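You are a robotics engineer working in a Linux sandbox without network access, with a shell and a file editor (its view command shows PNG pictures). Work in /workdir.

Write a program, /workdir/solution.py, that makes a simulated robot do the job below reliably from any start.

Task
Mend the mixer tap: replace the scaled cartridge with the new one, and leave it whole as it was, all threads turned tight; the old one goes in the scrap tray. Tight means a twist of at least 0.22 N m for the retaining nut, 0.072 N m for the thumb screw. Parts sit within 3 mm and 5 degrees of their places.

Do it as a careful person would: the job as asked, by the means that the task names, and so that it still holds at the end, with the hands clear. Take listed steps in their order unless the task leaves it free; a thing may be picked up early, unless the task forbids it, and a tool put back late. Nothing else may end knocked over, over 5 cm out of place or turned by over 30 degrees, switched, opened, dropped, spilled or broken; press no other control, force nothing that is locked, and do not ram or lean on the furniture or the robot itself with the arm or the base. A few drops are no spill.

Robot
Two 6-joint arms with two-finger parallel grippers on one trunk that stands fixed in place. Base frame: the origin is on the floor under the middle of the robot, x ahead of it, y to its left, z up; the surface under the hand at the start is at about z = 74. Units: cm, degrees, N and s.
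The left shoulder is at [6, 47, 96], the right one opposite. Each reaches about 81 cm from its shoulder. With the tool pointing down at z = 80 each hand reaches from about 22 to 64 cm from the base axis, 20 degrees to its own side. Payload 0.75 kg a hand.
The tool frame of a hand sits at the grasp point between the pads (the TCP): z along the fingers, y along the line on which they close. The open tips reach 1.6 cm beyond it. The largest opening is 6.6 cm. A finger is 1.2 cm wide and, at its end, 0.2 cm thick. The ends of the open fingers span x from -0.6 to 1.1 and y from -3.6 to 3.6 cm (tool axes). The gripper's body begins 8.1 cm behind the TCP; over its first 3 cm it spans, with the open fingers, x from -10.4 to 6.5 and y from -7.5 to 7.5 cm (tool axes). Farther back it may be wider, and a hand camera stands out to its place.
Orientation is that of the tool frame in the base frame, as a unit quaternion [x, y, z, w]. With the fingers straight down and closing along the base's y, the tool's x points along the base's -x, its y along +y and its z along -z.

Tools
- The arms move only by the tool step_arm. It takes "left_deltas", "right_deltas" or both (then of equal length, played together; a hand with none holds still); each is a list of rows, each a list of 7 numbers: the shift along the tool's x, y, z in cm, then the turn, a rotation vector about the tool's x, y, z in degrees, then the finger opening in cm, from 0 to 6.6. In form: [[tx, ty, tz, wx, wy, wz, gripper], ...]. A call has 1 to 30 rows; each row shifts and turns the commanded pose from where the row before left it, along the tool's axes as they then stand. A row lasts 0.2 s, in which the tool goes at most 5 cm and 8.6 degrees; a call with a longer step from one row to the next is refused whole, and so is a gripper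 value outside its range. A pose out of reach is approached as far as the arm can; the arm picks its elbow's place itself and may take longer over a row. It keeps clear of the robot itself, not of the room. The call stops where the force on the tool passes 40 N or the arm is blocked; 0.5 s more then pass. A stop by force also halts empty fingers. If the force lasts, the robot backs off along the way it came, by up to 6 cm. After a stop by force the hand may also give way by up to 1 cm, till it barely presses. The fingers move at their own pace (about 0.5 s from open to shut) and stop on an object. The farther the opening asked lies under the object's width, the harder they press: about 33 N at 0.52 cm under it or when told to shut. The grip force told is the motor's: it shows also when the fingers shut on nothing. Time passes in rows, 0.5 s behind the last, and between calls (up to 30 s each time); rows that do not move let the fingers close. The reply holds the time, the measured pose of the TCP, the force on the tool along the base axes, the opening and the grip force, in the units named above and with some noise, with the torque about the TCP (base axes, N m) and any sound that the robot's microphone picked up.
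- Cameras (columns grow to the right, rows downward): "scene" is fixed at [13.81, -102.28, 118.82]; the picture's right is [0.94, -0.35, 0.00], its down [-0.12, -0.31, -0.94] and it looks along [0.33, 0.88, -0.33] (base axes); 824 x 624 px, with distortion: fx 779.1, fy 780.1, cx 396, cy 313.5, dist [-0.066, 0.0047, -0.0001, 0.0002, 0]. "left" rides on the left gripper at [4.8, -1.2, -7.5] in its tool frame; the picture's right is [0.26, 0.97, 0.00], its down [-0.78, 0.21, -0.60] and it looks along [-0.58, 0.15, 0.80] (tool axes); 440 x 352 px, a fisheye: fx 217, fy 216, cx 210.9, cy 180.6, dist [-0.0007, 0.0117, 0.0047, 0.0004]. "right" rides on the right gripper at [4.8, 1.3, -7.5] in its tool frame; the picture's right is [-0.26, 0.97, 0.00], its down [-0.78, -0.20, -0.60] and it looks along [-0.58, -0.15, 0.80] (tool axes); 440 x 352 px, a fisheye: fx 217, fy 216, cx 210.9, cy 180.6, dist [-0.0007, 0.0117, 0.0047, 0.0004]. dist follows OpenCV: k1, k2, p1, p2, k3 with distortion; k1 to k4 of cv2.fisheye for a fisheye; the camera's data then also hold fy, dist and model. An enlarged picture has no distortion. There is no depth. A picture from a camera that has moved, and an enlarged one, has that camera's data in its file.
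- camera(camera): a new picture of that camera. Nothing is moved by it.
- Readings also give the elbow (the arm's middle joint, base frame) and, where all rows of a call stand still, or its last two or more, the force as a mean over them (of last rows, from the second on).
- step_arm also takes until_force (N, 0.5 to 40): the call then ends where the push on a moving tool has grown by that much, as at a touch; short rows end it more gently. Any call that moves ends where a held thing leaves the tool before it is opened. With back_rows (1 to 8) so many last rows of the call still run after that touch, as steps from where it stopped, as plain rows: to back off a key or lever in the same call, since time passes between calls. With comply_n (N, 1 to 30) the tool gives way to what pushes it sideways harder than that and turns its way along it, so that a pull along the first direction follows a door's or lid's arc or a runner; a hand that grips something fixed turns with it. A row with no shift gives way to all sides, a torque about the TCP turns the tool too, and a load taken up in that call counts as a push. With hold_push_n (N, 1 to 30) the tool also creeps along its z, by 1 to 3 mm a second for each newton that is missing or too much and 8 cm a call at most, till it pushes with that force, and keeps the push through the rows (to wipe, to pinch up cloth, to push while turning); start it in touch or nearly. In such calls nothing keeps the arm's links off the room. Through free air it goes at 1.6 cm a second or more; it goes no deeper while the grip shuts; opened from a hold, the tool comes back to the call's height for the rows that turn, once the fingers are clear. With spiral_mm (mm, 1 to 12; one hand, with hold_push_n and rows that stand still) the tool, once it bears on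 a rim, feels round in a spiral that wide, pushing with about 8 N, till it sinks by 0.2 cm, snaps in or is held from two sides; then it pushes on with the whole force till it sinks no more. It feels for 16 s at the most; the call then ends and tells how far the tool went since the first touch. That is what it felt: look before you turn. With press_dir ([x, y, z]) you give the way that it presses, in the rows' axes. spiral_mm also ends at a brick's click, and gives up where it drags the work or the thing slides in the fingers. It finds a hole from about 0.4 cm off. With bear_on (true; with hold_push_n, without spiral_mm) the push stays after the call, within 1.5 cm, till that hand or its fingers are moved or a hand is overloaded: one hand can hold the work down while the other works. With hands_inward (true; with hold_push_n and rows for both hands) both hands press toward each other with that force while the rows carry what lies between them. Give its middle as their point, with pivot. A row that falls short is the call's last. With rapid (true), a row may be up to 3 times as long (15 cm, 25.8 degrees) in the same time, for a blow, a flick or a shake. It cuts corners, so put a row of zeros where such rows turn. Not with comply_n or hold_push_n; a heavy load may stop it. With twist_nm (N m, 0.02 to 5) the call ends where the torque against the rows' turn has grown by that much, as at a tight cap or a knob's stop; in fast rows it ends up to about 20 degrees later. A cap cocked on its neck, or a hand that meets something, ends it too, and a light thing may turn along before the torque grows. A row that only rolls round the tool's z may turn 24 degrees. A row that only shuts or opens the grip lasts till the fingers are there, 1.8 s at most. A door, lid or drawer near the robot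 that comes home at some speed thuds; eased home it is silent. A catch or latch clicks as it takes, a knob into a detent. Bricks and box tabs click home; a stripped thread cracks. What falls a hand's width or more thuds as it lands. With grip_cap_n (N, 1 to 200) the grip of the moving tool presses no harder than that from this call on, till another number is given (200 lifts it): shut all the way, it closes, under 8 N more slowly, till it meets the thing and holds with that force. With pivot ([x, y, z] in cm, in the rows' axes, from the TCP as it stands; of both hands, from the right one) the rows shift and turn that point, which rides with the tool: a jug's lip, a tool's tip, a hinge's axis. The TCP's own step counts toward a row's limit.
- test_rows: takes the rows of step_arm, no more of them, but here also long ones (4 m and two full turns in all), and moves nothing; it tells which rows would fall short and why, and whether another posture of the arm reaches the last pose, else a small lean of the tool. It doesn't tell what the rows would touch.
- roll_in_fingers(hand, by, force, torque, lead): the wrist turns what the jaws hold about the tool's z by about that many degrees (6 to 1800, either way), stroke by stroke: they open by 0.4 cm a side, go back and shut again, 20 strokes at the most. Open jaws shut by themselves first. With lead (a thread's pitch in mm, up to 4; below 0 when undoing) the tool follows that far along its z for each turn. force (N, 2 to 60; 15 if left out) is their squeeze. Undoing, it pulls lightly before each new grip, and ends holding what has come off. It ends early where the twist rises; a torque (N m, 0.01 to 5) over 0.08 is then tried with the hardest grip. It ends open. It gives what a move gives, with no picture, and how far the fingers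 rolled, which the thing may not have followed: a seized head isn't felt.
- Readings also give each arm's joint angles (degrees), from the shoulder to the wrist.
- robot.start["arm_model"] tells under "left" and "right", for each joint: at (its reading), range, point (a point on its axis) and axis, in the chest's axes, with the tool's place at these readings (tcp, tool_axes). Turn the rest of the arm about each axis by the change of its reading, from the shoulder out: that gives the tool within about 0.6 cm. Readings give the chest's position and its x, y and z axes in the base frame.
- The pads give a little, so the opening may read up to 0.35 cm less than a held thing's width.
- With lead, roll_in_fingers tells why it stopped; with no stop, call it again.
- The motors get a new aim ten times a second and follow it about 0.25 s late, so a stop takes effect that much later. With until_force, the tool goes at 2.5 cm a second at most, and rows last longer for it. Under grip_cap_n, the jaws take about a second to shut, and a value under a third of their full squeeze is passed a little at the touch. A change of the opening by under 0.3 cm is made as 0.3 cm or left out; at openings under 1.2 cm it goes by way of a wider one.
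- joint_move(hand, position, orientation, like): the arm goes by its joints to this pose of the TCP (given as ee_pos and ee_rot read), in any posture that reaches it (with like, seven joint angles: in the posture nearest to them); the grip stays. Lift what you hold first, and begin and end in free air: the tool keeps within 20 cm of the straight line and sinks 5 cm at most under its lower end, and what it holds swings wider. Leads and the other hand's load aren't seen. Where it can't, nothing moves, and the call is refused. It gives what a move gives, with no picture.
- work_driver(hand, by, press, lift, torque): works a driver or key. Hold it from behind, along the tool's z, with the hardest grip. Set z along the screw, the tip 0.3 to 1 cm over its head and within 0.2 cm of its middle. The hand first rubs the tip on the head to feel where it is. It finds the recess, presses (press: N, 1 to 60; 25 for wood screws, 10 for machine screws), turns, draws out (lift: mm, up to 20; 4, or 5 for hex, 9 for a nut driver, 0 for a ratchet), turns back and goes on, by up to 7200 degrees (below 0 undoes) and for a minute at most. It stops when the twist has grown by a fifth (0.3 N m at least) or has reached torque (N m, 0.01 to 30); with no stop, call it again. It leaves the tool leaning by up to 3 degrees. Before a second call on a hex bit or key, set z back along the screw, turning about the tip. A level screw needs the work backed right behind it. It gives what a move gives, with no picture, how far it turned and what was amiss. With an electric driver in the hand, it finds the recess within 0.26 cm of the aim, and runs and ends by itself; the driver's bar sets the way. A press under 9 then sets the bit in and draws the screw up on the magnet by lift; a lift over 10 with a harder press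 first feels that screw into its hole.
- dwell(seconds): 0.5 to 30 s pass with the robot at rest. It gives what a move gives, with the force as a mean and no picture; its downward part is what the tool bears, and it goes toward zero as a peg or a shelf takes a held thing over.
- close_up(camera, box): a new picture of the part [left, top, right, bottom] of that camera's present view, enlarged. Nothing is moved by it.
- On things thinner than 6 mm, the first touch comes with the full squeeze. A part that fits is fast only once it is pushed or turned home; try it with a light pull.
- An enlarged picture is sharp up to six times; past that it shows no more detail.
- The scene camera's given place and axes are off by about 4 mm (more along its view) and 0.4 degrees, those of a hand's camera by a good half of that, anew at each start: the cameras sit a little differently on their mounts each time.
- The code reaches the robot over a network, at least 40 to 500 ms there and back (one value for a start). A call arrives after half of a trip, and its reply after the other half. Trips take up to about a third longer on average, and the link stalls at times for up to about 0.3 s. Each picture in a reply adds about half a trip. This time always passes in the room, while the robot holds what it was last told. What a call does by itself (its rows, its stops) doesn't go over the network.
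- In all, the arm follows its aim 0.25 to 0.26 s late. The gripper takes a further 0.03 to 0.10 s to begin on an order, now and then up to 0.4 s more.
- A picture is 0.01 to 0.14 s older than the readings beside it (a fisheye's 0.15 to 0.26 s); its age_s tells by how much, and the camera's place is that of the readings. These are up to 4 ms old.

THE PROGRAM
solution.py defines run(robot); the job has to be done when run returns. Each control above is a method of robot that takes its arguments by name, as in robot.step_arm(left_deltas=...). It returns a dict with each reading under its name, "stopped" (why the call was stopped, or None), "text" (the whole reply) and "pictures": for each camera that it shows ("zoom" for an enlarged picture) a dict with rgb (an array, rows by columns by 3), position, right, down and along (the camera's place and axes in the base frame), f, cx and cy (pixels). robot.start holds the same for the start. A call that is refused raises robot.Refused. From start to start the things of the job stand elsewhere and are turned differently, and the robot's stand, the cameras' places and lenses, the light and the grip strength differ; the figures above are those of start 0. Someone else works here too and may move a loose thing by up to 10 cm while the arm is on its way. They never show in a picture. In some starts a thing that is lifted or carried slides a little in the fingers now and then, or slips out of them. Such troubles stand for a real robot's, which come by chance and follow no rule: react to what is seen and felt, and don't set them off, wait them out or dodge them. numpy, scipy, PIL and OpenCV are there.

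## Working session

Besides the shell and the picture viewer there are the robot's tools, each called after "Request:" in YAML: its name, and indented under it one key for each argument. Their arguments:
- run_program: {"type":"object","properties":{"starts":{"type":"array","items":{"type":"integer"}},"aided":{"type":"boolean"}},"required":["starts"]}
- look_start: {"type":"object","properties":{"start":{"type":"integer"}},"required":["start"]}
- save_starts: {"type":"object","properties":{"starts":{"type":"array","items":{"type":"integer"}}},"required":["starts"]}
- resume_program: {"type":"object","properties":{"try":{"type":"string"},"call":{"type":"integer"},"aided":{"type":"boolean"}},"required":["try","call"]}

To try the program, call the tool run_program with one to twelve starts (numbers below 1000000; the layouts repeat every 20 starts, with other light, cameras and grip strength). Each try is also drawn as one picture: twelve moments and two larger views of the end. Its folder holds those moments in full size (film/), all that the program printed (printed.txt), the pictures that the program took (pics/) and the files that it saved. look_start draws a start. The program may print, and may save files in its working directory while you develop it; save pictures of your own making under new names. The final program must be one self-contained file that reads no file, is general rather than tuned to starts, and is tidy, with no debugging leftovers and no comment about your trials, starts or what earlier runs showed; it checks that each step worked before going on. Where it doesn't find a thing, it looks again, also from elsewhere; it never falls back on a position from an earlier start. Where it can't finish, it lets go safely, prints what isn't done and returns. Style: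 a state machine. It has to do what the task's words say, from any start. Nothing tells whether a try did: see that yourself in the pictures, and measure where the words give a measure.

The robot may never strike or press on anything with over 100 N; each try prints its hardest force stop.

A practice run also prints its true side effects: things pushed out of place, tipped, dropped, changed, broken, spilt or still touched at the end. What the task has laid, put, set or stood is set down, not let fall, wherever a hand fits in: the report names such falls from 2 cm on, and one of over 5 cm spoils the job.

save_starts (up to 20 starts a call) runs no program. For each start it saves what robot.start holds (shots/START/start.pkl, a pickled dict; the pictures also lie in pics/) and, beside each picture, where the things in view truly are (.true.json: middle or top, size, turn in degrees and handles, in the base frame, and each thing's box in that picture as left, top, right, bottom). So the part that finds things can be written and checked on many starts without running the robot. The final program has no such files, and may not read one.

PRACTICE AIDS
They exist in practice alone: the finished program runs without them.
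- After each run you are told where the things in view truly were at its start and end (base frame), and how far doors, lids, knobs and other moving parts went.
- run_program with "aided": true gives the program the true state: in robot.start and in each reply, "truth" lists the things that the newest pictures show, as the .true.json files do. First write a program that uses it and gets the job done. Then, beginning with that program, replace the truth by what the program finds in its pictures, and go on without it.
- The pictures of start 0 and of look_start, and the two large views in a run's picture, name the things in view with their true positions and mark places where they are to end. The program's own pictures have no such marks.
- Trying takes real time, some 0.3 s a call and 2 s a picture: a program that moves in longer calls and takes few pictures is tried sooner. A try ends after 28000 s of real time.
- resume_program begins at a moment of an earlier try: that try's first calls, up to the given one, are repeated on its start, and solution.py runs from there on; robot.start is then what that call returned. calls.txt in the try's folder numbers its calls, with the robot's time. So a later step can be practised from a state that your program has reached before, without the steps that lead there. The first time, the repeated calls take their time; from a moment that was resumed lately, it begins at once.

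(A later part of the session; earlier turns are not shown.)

```bash
cd /workdir/dev; sed -n 312,575p src/70_job.py
```

```text
            sight.enter("neck", "tap", shift(z=12.4), SEATED / 4)
            for name in self.stack:
                self.seat(name)
            return sight.fit(arm, view, "tap") + (sight.fit(arm, view, "lever", 0.3) if "lever" in self.stack else 0.5)
        angles = (0, 90, 180, 270) if "lever" in self.stack else [90 * round(heading(invert(plate) @ ground) / 90)]
        if not sight.best([partial(trial, angle) for angle in angles], 1.2):
            raise Setback("the tap was not made out")

    def over_tap(self, height, swing):
        tap = self.pose("tap")
        return hand_at(tap[:3, 3] + (0, 0, height), self.right.bearing(tap) + swing)

    def calibrate(self):
        """Looks at the tap with the hand turned several ways, which tells the errors of the arm and its camera."""
        arm = self.right
        for height, swing in ((25, -40), (24, -130), (23, 130), (22.5, 40)):
            self.travel(arm, self.over_tap(height, swing))
            self.confirm(arm, "tap", self.top()[0], "right", also=self.top()[1:])
            self.sight.look(arm, *self.top())

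    def sight_tap(self, arm):
        self.confirm(arm, "tap", self.top()[0], also=self.top()[1:])

    # ------------------------------------------------------------ taking and setting down

    def opening_for(self, name):
        return min(Arm.OPEN, PARTS[name].width + PARTS[name].room)

    def grip_pose(self, name, grip):
        """The tool's pose round a part; the pads' middle lies a little to the camera's side of the tool's axis."""
        pads = apply(self.pose(name), (0, 0, PARTS[name].hold - 1.2 + grip.rise + grip.lean / 240))
        return hand_at(pads, grip.roll) @ turn(y=-grip.lean) @ shift(-0.35 * (grip.lean > 0 or name in FALLEN), 0, -1.2)

    def grip_as_turned(self, arm, name):
        return self.grip_pose(name, self.grip._replace(roll=heading(arm.pose @ DOWN)))

    def room(self, arm, pose, width, *ignored):
        """How much room the hand has on its way down to a pose, and in its wrist, which can lean only sideways."""
        swing, points = abs(arm.wrist_turn(pose)), apply(pose, hand_points(round(width, 1)))
        wrist = min(4 - abs(swing - 95) / 10, 1 - arm.lack(pose)) if leans(pose) else 4 - 8 * (swing > arm.SWING + 1)
        return min(wrist, self.sight.clearance(np.vstack([points + (0, 0, up) for up in (0, 3, 6)]), *ignored))

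    def can_right(self, name, in_hand):
        """Whether a fallen part that lies so in the hand can be turned up without leaning the hand too far."""
        righted = PARTS[name].righted
        return righted is not None and (in_hand @ SHAPES[name].rest @ invert(SHAPES[righted].rest))[2, 2] < -0.62

    def choose_grip(self, arm, name, wanted, manners):
        """A grip in one of the manners (lean and rise): with room for the hand, plain if it may be, near the wanted heading."""
        rolls = [heading(self.pose(name)) + roll for roll in PARTS[name].rolls] or wanted + np.arange(0, 360, 30)
        beneath = [name, "holder", "tap", "neck", *self.stack] if name in self.stack else [name, "holder"]
        options = []
        for grip in (Grip(roll, *manner) for roll in rolls for manner in manners):
            pose = self.grip_pose(name, grip)
            room = self.room(arm, pose, self.opening_for(name), *beneath)
            gain = 1000 * min(room, 1.0) + 600 * self.can_right(name, invert(pose) @ self.pose(name))
            options.append((gain - 300 * (grip.lean > 0) - grip.lean - 100 * grip.rise - abs(wrap(grip.roll - wanted)), room, grip))
        _, room, self.grip = max(options)
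        if room < -0.05:
            raise self.missing(name, "leaves the hand no room")

    def approach(self, arm, name, wanted):
        """Brings the open fingers round a thing, looking at it on the way."""
        part = PARTS[name]

        def over(height):
            return shift(z=height) @ self.grip_pose(name, self.grip)
        self.choose_grip(arm, name, wanted, [(0, 0)] if name in self.stack else [(0, 0), (0, part.spare), (30, 0), (48, 0)])
        arm.opening, lean = self.opening_for(name), self.grip.lean
        self.travel(arm, over(3.5 + (name in self.stack)))
        if name in self.stack:
            self.sight_tap(arm)
            self.sight.look(arm, name)
        elif not (self.sight.orient if part is CARTRIDGE else self.sight.look)(arm, name):
            raise self.missing(name)
        self.choose_grip(arm, name, wanted if part.rolls and not lean else self.grip.roll, [self.grip[1:]])
        miss = arm.miss(arm.feasible(over(0), 1.6), 1.6)
        if lean and norm(miss[3:]) > 45:
            self.travel(arm, over(3.5))
        if norm(miss[:2]) > 0.4 or abs(miss[5]) > 5 or lean:
            arm.go(over(3 - lean / 48), pace=1, rest=1)
            self.check_move(arm)
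            self.sight.look(arm, name)
        arm.go(over(0.2), pace=0.6)
        self.check_move(arm)

    def close_on(self, arm, name):
        """Centres the open fingers on a thing, and shuts them."""
        if not arm.settle(self.grip_as_turned(arm, name), 1.6):
            raise self.missing(name, "does not let the fingers round it")
        arm.grip(0)
        if not -0.35 < arm.width - PARTS[name].width < 0.22:
            width = arm.width
            arm.grip(self.opening_for(name))
            raise self.missing(name, f"is not what the fingers shut on: that is {width} cm wide")

    def hold(self, arm, name):
        """Notes that a thing now rides between the fingers."""
        self.flaws = int(any(self.grip[1:]) or name in FALLEN or self.pose(name)[2, 2] < 0.99)
        self.belief.attach(name, arm.side, np.zeros(6))
        self.belief.loosen(name, self.sight.in_fingers(name, [0.03, 0.15, 0.03, 0.4, 0.6, 2]))
        local = self.belief.local[name]
        pad = shift(z=PARTS[name].hold - 1.4 + self.grip.rise)
        row = local[:3, :3][1] @ carry(pad)[:3] / 0.02
        self.belief.update(name, arm.side, np.outer(row, row), -row * (local @ pad)[1, 3] / 0.02)

    def sight_held(self, arm, name, also=()):
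        self.check_move(arm)
        return self.sight.look(arm, name, also=also) or self.sight.look(arm, name)

    def pull(self, arm, name, force):
        """Takes hold of the gripped part and raises it a little, unless it is fast."""
        before = self.belief.snapshot()
        self.hold(arm, name)
        free = arm.creep(0.5, force, spin=-12 * bool(PARTS[name].press))
        if not free:
            self.belief.restore(before)
            arm.grip(0)
        return free

    def lift(self, arm, name, height):
        arm.go(shift(z=height) @ arm.pose, pace=0.4, rest=1)
        self.sight_held(arm, name)

    def pick_up(self, arm, name, roll):
        self.approach(arm, name, roll)
        self.close_on(arm, name)
        if not self.pull(arm, name, 15):
            raise Setback(f"the {name} is stuck")
        self.aside.discard(name)
        self.lift(arm, name, 1.8 if name == "screw" else 1.2)

    def regard_as(self, arm, name, other):
        """Goes on with the held part under the name of another way to rest."""
        self.sight.enter(other, name, SHAPES[name].rest @ invert(SHAPES[other].rest), np.zeros(6))
        self.belief.attach(other, arm.side, np.zeros(6))
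        self.sight.things.remove(name)
        return other

    def placing(self, name, pose):
        """The tool's pose that puts the held thing at `pose`."""
        return pose @ invert(self.belief.local[name])

    def upright(self, name, point, roll):
        """The pose of the held thing, standing at a point, in which the hand has that heading."""
        return shift(*point) @ turn(z=roll - heading(self.placing(name, np.eye(4)) @ DOWN))

    def set_down(self, arm, name, pose):
        tip = self.belief.local[name][2, 3]
        self.travel(arm, self.placing(name, shift(z=2.5) @ pose))
        self.sight_held(arm, name)
        arm.go(self.placing(name, shift(z=0.7) @ pose), pace=0.5)
        arm.settle(self.placing(name, shift(z=0.5) @ pose), tip, 0.25)
        self.check_move(arm)
        if arm.creep(-1.8, 3, tip=tip):
            raise Setback(f"the {name} did not come to stand")
        self.belief.know(name, None, pose, [np.inf, np.inf, 0.08, np.inf, np.inf, np.inf])
        self.let_go(arm, name)
        self.belief.loosen(name, [0.05, 0.05, 1, 10, 10, 0.5])
        self.belief.know(name, None, shift(z=pose[2, 3] - self.pose(name)[2, 3]) @ shift(*self.pose(name)[:3, 3])
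                         @ turn(z=heading(self.pose(name))), [np.inf, np.inf, 0.02, 0.05, 0.05, np.inf])
        self.withdraw(arm, 3.5)
        self.confirm(arm, name)

    def let_go(self, arm, name):
        self.belief.attach(name, None, np.full(6, 0.05))
        arm.grip(min(arm.OPEN, arm.width + PARTS[name].room))

    def withdraw(self, arm, height):
        arm.go(shift(z=height) @ arm.pose, pace=0.8, rest=1)

    def free_place(self, arm, name, points, rolls, merit=lambda point: 0):
        """The point and heading where the held thing has room, and the hand now and for righting it, and `merit` is highest."""
        def worth(place):
            pose = self.upright(name, *place)
            hand = self.placing(name, pose)
            room = min(self.room(arm, hand, arm.width + 1.6), self.sight.clearance(apply(pose, body)))
            if PARTS[name].righted:
                room = min(room, self.room(arm, pose @ righting, arm.width + 1.6))
            return 30 * min(room, 1.2) + 4 * min(room, 3.5) + merit(place[0]) - 8 * (place[1] != rolls[0])
        body = np.vstack([SHAPES[name].corners, SHAPES[name].corners * (0.4, 0.4, 1)])
        righting = hand_at((0, 0, PARTS[name].hold - 1), -90) @ turn(y=-48) @ shift(z=-1.2)
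        sideways = arm.bearing(shift(*np.mean(points, axis=0))) + np.array([-110, -80, 80, 110])
        return max(itertools.product(points, sideways if self.grip.lean or PARTS[name].righted else rolls), key=worth)

    def put_in(self, arm, name, tray):
        """Stands the held part on a free spot in a tray."""
        name = self.regard_as(arm, name, "screw on its tip") if name == "screw" else name
        roll = -90 if tray == "tray" else arm.bearing(self.pose(tray))
        self.view_from(arm, self.pose(tray)[:3, 3], 92, roll)
        self.sight_held(arm, name)
        self.confirm(arm, tray)
        x, y, _ = SHAPES[tray].corners.max(axis=0) - 3.5
        points = apply(self.pose(tray), [(x * i / 6, y * j / 6, FLOOR) for i in range(-6, 7) for j in range(-6, 7)])
        place = self.free_place(arm, name, points, [roll], lambda point: -0.1 * norm(point - self.pose("tap")[:3, 3]))
        self.set_down(arm, name, self.upright(name, *place))

    # ------------------------------------------------------------ fitting and threads

    def mount(self, arm, name, base, seat, roll, rest):
        """Lowers the held part onto the axis of `base` until it is `rest` cm over its seat."""
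        part = PARTS[name]
        beneath = self.top() if base == "tap" else [base]
        over_stem = base == "tap" and name in ("nut", "dome")
        clear = CARTRIDGE.seat + SHAPES["new"].corners[:, 2].max() - seat if over_stem else part.depth
        spin = heading(invert(self.pose(base)) @ self.upright(name, (0, 0, 0), roll))
        if part.rolls:
            spin = wrap(heading(self.belief.pose("new", base)), 90) if name == "lever" else 180 * round(spin / 180)

        def tool(height):
            return self.placing(name, self.pose(base) @ shift(z=seat + height) @ turn(z=spin))

        def height():
            return self.belief.pose(name, base)[2, 3] - seat

        def check_held(*also):
            if not self.sight_held(arm, name, also):
                self.flaws += 1
                raise Setback(f"the {name} sits askew in the fingers")
        self.travel(arm, shift(*3.5 * turn(z=heading(tool(0) @ DOWN))[:3, 0]) @ tool(clear + 2.5))
        check_held()
        self.confirm(arm, *(["tap", beneath[0]] if base == "tap" else beneath))
        self.sight.look(arm, *beneath)
        arm.go(tool(clear + 1.5), pace=1, rest=1)
        check_held()
        arm.go(tool(clear + 0.8), pace=0.5)
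        if over_stem:
            arm.settle(tool(clear + 0.5), 1.6, 0.12)
            arm.go(tool(part.depth + 0.8), pace=0.4, rest=1)
            check_held(*beneath)
        tip = self.belief.local[name][2, 3] + (name == "screw")
        home = rest + min(0.35, (part.depth - rest) / 2)
        for attempt, offset in enumerate([(0, 0), *ring(0.08, 4), *ring(0.16, 6)]):
            aim = shift(*offset) @ tool(0)
            arm.settle(shift(z=(height() if attempt else part.depth) + 0.3) @ aim, tip, 0.04)
            if norm(arm.miss(shift(z=height()) @ aim, tip)[:2]) > 0.3:
                break
            if arm.creep(max(rest, part.depth - 0.7) - height() - 0.1, 5, aim, tip):
                if height() > rest + 0.9:
                    arm.go(shift(z=rest + 0.6 - height()) @ arm.pose, pace=0.3)
                arm.creep(rest - height() - 0.5, 5, tip=tip)
            self.check_move(arm)
            if height() < home:
                return
        self.flaws += 1
        raise Setback(f"the {name} does not go on")

    def regrip(self, arm, name, last_joint):
        """Lets go of a threaded part, swings the last joint back above it, and grips it again."""
        self.belief.local[name] = shift(z=PARTS[name].seat + np.clip(self.proud, 0, PARTS[name].thread.length))
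        arm.grip(self.opening_for(name))
        arm.nudge(shift(z=1.2) @ self.grip_as_turned(arm, name), 1.6)
        arm.roll(last_joint - arm.joints[5])
        self.check_move(arm)
        self.belief.loosen("tap", [0.04, 0.04, 0, 0, 0, 0.3])
        self.sight.look(arm, "tap", name)
        self.close_on(arm, name)

    def stroke(self, arm, name, angle, **options):
        before = arm.joints[5]
        arm.roll(np.clip(before + angle, -arm.SWING, arm.SWING) - before, **options)
        self.proud -= PARTS[name].thread.pitch * (arm.joints[5] - before) / 360

    def unscrew(self, arm, name):
```

```bash
cd /workdir/dev; cat src/50_arm.py src/60_sight.py
```

```text
# ---------------------------------------------------------------- the arms

class Arm:
    """One arm with its fingers and camera. Poses are true ones, as far as the belief knows them."""
    PLAY = np.array([0.09, 0.6, 0.24, 0.15, 0.12, 0.15])
    STIFFNESS = np.array([75, 463, 396, 17, 65, 18])    # of each joint, in N cm per degree
    OPEN = 6.6
    SWING = 162.0
    STEP = 0.2

    def __init__(self, robot, belief, side):
        self.robot, self.belief, self.side = robot, belief, side
        self.chain = Chain(robot.start, side)
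        self.lens = View(robot.start["pictures"][side])
        self.mount = invert(self.read_pose(robot.start)) @ self.lens.pose
        belief.add_arm(side, self.chain, self.mount)
        self.eye = side + " eye"
        self.opening = self.OPEN
        self.lead = np.zeros(6)
        self.heard = ""
        self.take(robot.start)

    def read_pose(self, reply):
        return frame(Rotation.from_quat(reply[self.side + "_ee_rot"]).as_matrix(), reply[self.side + "_ee_pos"])

    def take(self, reply):
        reading = self.read_pose(reply)
        self.joints = np.array(reply[self.side + "_joint angles"])[Chain.JOINTS]
        at, jacobian = self.chain.forward(self.joints)
        self.joints += np.linalg.solve(jacobian.T @ jacobian + 1e-3 * np.eye(6), jacobian.T @ to_twist(invert(at) @ reading))
        self.belief.read(self.side, reading, self.joints)
        self.width, self.squeeze = reply[self.side + "_width"], reply[self.side + "_grasp_force"]
        self.force, self.torque = np.array(reply[self.side + "_force"]), np.array(reply[self.side + "_ft_torque"])
        self.stopped = reply["stopped"]
        self.heard += "".join(line for line in reply["text"].splitlines() if line.startswith("heard"))

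    @property
    def pose(self):
        return self.belief.pose(self.side)

    def in_model(self, pose):
        """A true pose of the tool, as the arm's model has it."""
        base = self.belief.local[self.side + " base"] @ shift(*-self.chain.shoulder)
        rest = invert(self.chain.forward(self.joints)[0]) @ self.belief.readings[self.side][0] @ self.belief.local[self.side]
        return invert(base) @ pose @ invert(rest)

    def solve(self, pose, near):
        """The joint readings at which the tool truly has this pose."""
        offsets = self.belief.offsets[self.side + " joints"]
        return self.chain.inverse(self.in_model(pose), near + offsets) - offsets

    def lack(self, pose):
        """By how much the arm is too short for a pose."""
        return norm(apply(self.in_model(pose), self.chain.wrist) - self.chain.shoulder) - self.chain.reach

    def feasible(self, pose, tip=0.0):
        """The pose, leaning outward about the point `tip` cm ahead of the TCP as far as the arm's reach asks."""
        pivot, bearing = apply(pose, [0, 0, tip]), np.radians(self.bearing(pose))
        for _ in range(6):
            lean = np.degrees(max(0.0, self.lack(pose)) / (norm(self.chain.wrist) + tip))
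            pose = shift(*pivot) @ turn(lean * np.sin(bearing), -lean * np.cos(bearing)) @ shift(*-pivot) @ pose
        return pose

    def send(self, rows, **options):
        rows = [[float(value) for value in row] + [float(self.opening)] for row in rows]
        self.take(self.robot.step_arm(**{self.side + "_deltas": rows}, **options))

    def drive(self, path, rest=0, **options):
        """Goes through joint readings, a row each; every joint's aim leads by the play that its friction leaves."""
        before, lead, aims = self.joints, self.lead, [self.joints + self.lead]
        for last, joints in zip([before] + path, path):
            lead = np.clip(lead + (joints - last) * self.PLAY / 0.06, -self.PLAY, self.PLAY)
            aims.append(joints + lead)
        aimed = [self.chain.forward(aim)[0] for aim in aims + aims[-1:] * rest]
        rows = [to_twist(invert(a) @ b) for a, b in zip(aimed, aimed[1:])]
        for first in range(0, len(rows), 30):
            self.send(rows[first:first + 30], **options)
            if self.stopped:
                self.lead = np.zeros(6)
                return
        moved = (self.joints - before) * np.sign(lead) > 0.06
        self.lead = np.where(moved, lead, np.clip(aims[-1] - self.joints, -0.7 * self.PLAY, 0.7 * self.PLAY))

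    def follow(self, poses, **options):
        path = [self.joints]
        for pose in poses:
            last = path[-1]
            joints = self.solve(self.feasible(pose), last)
            step = to_twist(invert(self.chain.forward(last)[0]) @ self.chain.forward(joints)[0])
            count = int(max(norm(step[:3]) / 3.8, norm(step[3:]) / 7.2)) + 1
            path += [last + (joints - last) * (row + 1) / count for row in range(count)]
        self.drive(path[1:], **options)

    def bearing(self, pose):
        return np.degrees(np.arctan2(*(pose[:3, 3] - self.chain.shoulder)[1::-1]))

    def wrist_turn(self, pose):
        """How far the hand is turned, seen from above, from where its last joint is centred."""
        return wrap(heading(pose @ DOWN) - self.bearing(pose))

    def line(self, target, start=None, pace=3.0):
        """Poses along the straight way to a target, at most `pace` cm apart, that keep the last joint in its range."""
        start = self.pose if start is None else start
        spin = self.wrist_turn(target) - self.wrist_turn(start) + self.bearing(target) - self.bearing(start)
        lean, way = to_twist(invert(turn(z=spin) @ start) @ target)[3:], target[:3, 3] - start[:3, 3]
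        count = int(np.ceil(max(norm(way) / pace, (abs(spin) + norm(lean)) / min(6.5, 8 * pace), 1e-3)))
        return [frame((turn(z=spin * part) @ start @ turn(*lean * part))[:3, :3], start[:3, 3] + way * part)
                for part in np.arange(1, count + 1) / count]

    def go(self, target, pace=3.0, **options):
        self.follow(self.line(target, pace=pace), **options)

    def miss(self, target, tip=0.0):
        """How far the point `tip` cm ahead of the TCP is off its place, along the base axes, and the tool off its axes."""
        pose = self.pose
        return np.r_[apply(pose, [0, 0, tip]) - apply(target, [0, 0, tip]), to_twist(invert(target) @ pose)[3:]]

    def nudge(self, target, tip=0.0, spin=0.0):
        """A short move by the three big joints alone: the wrist's joints slip by too much at a time."""
        jacobian = self.pose[:3, :3] @ (carry(shift(z=tip)) @ self.chain.forward(self.joints)[1])[:3, :3]
        step = np.linalg.solve(jacobian.T @ jacobian + 2e-4 * np.eye(3), -jacobian.T @ self.miss(target, tip)[:3])
        self.drive([self.joints + np.r_[step, 0, 0, spin] * part for part in (0.5, 1)])

    def settle(self, target, tip=0.0, within=0.07):
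        """Brings the point `tip` cm ahead of the TCP to its place, asking less as it goes on, and tells whether it did."""
        target, lag = self.feasible(target, tip), np.zeros(2)
        for attempt in range(20):
            miss, ease = self.miss(target, tip), min(1 + attempt / 8, 2.2)
            if norm(miss[3:]) > ease * (0.6 + 4 * within):
                self.go(target, pace=0.5)
            elif norm(miss[:2]) > ease * within or abs(miss[2]) > ease * max(within, 0.14):
                self.nudge(target, tip)
            else:
                return True
            lag = 0.8 * lag + self.miss(target, tip)[:2]
            if self.stopped or self.force[2] > 13 or norm(lag) > 1.1:
                break
        return False

    def creep(self, rise, force, over=None, tip=0.0, spin=0.0):
        """Goes up (or down) in short steps until something holds against it with that force, and then eases off.

        With `over`, a pose, it keeps above that; with `spin`, it turns by so much a step while it is held back.
        It tells whether it got all the way.
        """
        sign, goal = np.sign(rise), self.pose[2, 3] + rise
        free, lag = 2.0, 0.0
        for _ in range(int(abs(rise) / self.STEP) + 12):
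            before = self.pose
            if sign * (goal - before[2, 3]) < 0.05:
                return True
            length = min(self.STEP, abs(goal - before[2, 3]) + 0.04)
            base = before if over is None or lag > 0.15 else shift(z=before[2, 3] - over[2, 3]) @ over
            self.nudge(shift(z=sign * length) @ base, tip, spin * (lag > 0.3 and abs(self.joints[5] + spin) < self.SWING))
            gain, against = sign * (self.pose[2, 3] - before[2, 3]), -sign * self.force[2]
            lag = max(0.0, lag + length - gain)
            if gain > 0.6 * length and against < 6:
                free, lag = max(against, 1.0), 0.0
            elif self.stopped or against > free + force:
                break
        if not self.stopped:
            self.send([np.r_[self.pose[2, :3] * -sign * min(lag, 0.5 + force / 12), 0, 0, 0]])
        return sign * (goal - self.pose[2, 3]) < 0.05

    def press(self, force):
        """Bears straight down on what the fingers touch with that force, by the give of each joint, and eases off."""
        pose, jacobian = self.chain.forward(self.joints)
        give = np.degrees(jacobian[:3].T @ pose[2, :3]) * -force / self.STIFFNESS
        self.drive([self.joints + give * part for part in (0.2, 0.4, 0.6, 0.75, 0.9, 1, 1, 1, 1, 0.6, 0.3, 0)])

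    def roll(self, angle, step=24.0, **options):
        """Turns the last joint alone."""
        count = int(np.ceil(abs(angle) / step))
        for first in range(0, count, 30):
            self.send([[0, 0, 0, 0, 0, angle / count]] * min(30, count - first), **options)
            if self.stopped:
                return

    def grip(self, opening, **options):
        self.opening = opening
        self.send([np.zeros(6)], **options)

    def picture(self, points=None):
        """The camera's whole view, or the enlarged part of it that holds the points (given in the camera's frame)."""
        if points is None:
            view = View(self.robot.camera(camera=self.side)["pictures"][self.side])
        else:
            view = View(self.robot.close_up(camera=self.side, box=self.lens.box_for(points))["pictures"]["zoom"])
        self.belief.read(self.side, view.pose @ invert(self.mount), self.joints)
        return view



# ---------------------------------------------------------------- seeing things

class Standpoint(NamedTuple):
    """Stands in for an arm as it was when it took a picture."""
    side: str
    eye: str
    width: float


class Sight:
    """Finds things in the hands' pictures, and keeps the belief in step with what these show."""
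    STANDING = np.array([1, 1, 0.02, 0.05, 0.05, 1])
    TOTTER = np.array([0, 0, 0.4, 6, 6, 0])
    SLIDE = np.array([0.15, 0.05, 0.45, 1.5, 5.0, 3.0])
    PAD = shift(z=1.2)

    def __init__(self, belief):
        self.belief = belief
        self.things = set()

    def enter(self, name, parent, pose, sigma):
        self.belief.put(name, parent, pose, sigma)
        self.things.add(name)

    def clearance(self, points, *ignored):
        """How far the points are from everything that is not carried."""
        return min((SHAPES[name].distance(apply(invert(self.belief.pose(name)), points)) for name in self.things
                    if name not in ignored and self.belief.parent[name] not in self.belief.chains), default=np.inf)

    def blockers(self, arm, name=None):
        shapes = {other: SHAPES[other] for other in self.things} | {arm.side: finger_shape(arm.width)}
        return [(shape, self.belief.pose(other, arm.eye)) for other, shape in shapes.items() if other != name]

    def in_fingers(self, name, sigma):
        """The covariance of a held thing that may have moved by `sigma`, along the tool's axes and about the pads."""
        change = carry(invert(self.PAD) @ self.belief.local[name])
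        return change @ np.diag(np.square(sigma)) @ change.T

    def doubt(self, name):
        """How a thing may have moved unseen."""
        parent = self.belief.parent[name]
        if parent in self.belief.chains:
            return self.in_fingers(name, self.SLIDE)
        return np.diag(np.square([0.3, 0.3, 0, 0, 0, 3] if parent is None else np.zeros(6)))

    def measure(self, arm, view, name, least):
        """Looks for a thing in a picture near where it is believed to be, and gives the fit if it was good enough to use."""
        shape, doubt = (finger_shape(arm.width), np.zeros((6, 6))) if name == arm.side else (SHAPES[name], self.doubt(name))
        pose, spread, blockers = self.belief.pose(name, arm.eye), self.belief.spread(name, arm.eye), self.blockers(arm, name)
        fit = Fit(view, shape, pose, spread, blockers)
        if doubt.any() and (fit.share < 0.9 or fit.surprise > 2.5):
            wide = Fit(view, shape, pose, spread + doubt, blockers)
            fit = wide if wide.share > fit.share + (0.03 if fit.surprise < 4 else -0.03) else fit
        if fit.share < least or fit.count < 20 or fit.surprise > 6:
            return None
        if fit.evidence(spread + doubt) > fit.evidence(spread) + 2:
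            self.belief.loosen(name, doubt)
        self.belief.update(name, arm.eye, fit.information, fit.pull)
        return fit

    def fit(self, arm, view, name, least=0.55):
        """Measures a thing, and tells how well it was seen, from 0 to 1."""
        fit = self.measure(arm, view, name, least)
        return fit.score if fit else 0.0

    def enlarge(self, arm, *names, room=0.6):
        """Takes a picture that just holds the named things."""
        points = []
        for name in names:
            pose = self.belief.pose(name, arm.eye)
            shape = finger_shape(arm.width) if name == arm.side else SHAPES[name]
            edges = apply(pose, shape.edges(invert(pose)[:3, 3])[:, :3])
            margin = room + 2 * np.sqrt(np.diag(self.belief.spread(name, arm.eye))[:3].max())
            margin = max(margin, 3.0 - np.ptp(edges[:, 0]) / 2)
            points += [edges + (margin, margin, 0), edges - (margin, margin, 0)]
        return arm.picture(np.vstack(points))

    def around(self, arm, point, radius):
        """Takes a picture of what stands on the ground round a point."""
        return arm.picture(apply(invert(self.belief.pose(arm.eye)), point + prism(ring(radius, 8), 0, 3)))

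    def look(self, arm, *names, also=()):
        """Measures the named things in a new picture, and tells whether it showed the first of them."""
        view = self.enlarge(arm, *names)
        return [self.fit(arm, view, name) for name in (*names, *also)][0] > 0

    def candidates(self, arm, view, name, ground, reach):
        """Likely poses of a thing that stands on the xy plane of `ground`, within `reach` of its origin."""
        shape, in_eye = SHAPES[name], invert(self.belief.pose(arm.eye)) @ ground
        headings = np.arange(0, shape.period or 1, 10) - shape.period / 2
        poses = [ground @ pose for pose in view.candidates(shape, in_eye, reach, headings, self.blockers(arm, name))]
        return [pose for pose in poses if name not in PARTS or self.clearance(apply(pose, [[0, 0, 0.8]]), name) > 0.3][:4]

    def sighted(self, arm, name, pose, sigma, totter=0):
        """Enters a standing thing that was made out to `sigma` (cm) against the camera, wherever that truly is."""
        self.enter(name, None, pose, self.STANDING * [10, 10, 1, 1, 1, 20] + totter)
        self.belief.know(name, arm.eye, self.belief.pose(name, arm.eye), [sigma, sigma, np.inf, np.inf, np.inf, 5])

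    def best(self, trials, least):
        """Makes each trial on the belief as it is, and keeps what came of the best one, if that is good enough."""
        before = outcome = self.belief.snapshot(), set(self.things)
        for trial in trials:
            score = trial()
            if score > least:
                least, outcome = score, (self.belief.snapshot(), set(self.things))
            self.belief.restore(before[0])
            self.things = set(before[1])
        self.belief.restore(outcome[0])
        self.things = outcome[1]
        return outcome is not before

    def orient(self, arm, name):
        """Tries a standing thing at every heading in a new picture, and keeps the one that fits best."""
        def trial(angle):
            self.belief.local[name] = self.belief.local[name] @ turn(z=angle)
            self.belief.loosen(name, [0.05, 0.05, 0, 0, 0, 6])
            return self.fit(arm, view, name)
        view = self.enlarge(arm, name)
        return self.best([partial(trial, angle) for angle in range(0, SHAPES[name].period, 15)], 0.55)

    def search(self, arm, view, ground, reach, name):
        """Finds a standing thing anew."""
        def trial(pose):
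            self.sighted(arm, name, pose, 0.6)
            return self.fit(arm, view, name, 0.5)
        return self.best([partial(trial, pose) for pose in self.candidates(arm, view, name, ground, reach)], 0.5)

    def search_part(self, looks, ground, reach, part):
        """Finds a part in the way of resting that fits best in all the looks, each a standpoint and its picture."""
        def trial(name, pose):
            self.sighted(looks[0][0], name, pose, 0.6, self.TOTTER)
            fits = [self.measure(*look, name, 0.5) for look in looks]
            gap = apply(self.belief.pose(name), SHAPES[name].corners)[:, 2].min() - ground[2, 3]
            par = 0.5 + max(0, -0.6 * (gap + 0.35), 0.1 * (gap - 0.4))    # it can lie on something, but not in the ground
            return all(fits) and sum((fit.score - par) * np.sqrt(fit.count) for fit in fits)
        trials = [partial(trial, name, pose) for name in rests(part) if name not in UNSTEADY
                  for pose in self.candidates(*looks[0], name, ground, reach) if NEAR_X < pose[0, 3] < FAR_X]
        return self.best(trials, 0.75 * len(looks) * (part != "screw"))

    def remember(self, arm):
        """Keeps an arm's standpoint in the belief, so that its picture can be used after it has moved on."""
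        for name, source in (("past", arm.side), ("past eye", arm.eye)):
            self.belief.put(name, source, np.eye(4), np.zeros(6))
            self.belief.attach(name, None, np.zeros(6))
        return Standpoint("past", "past eye", arm.width)
```

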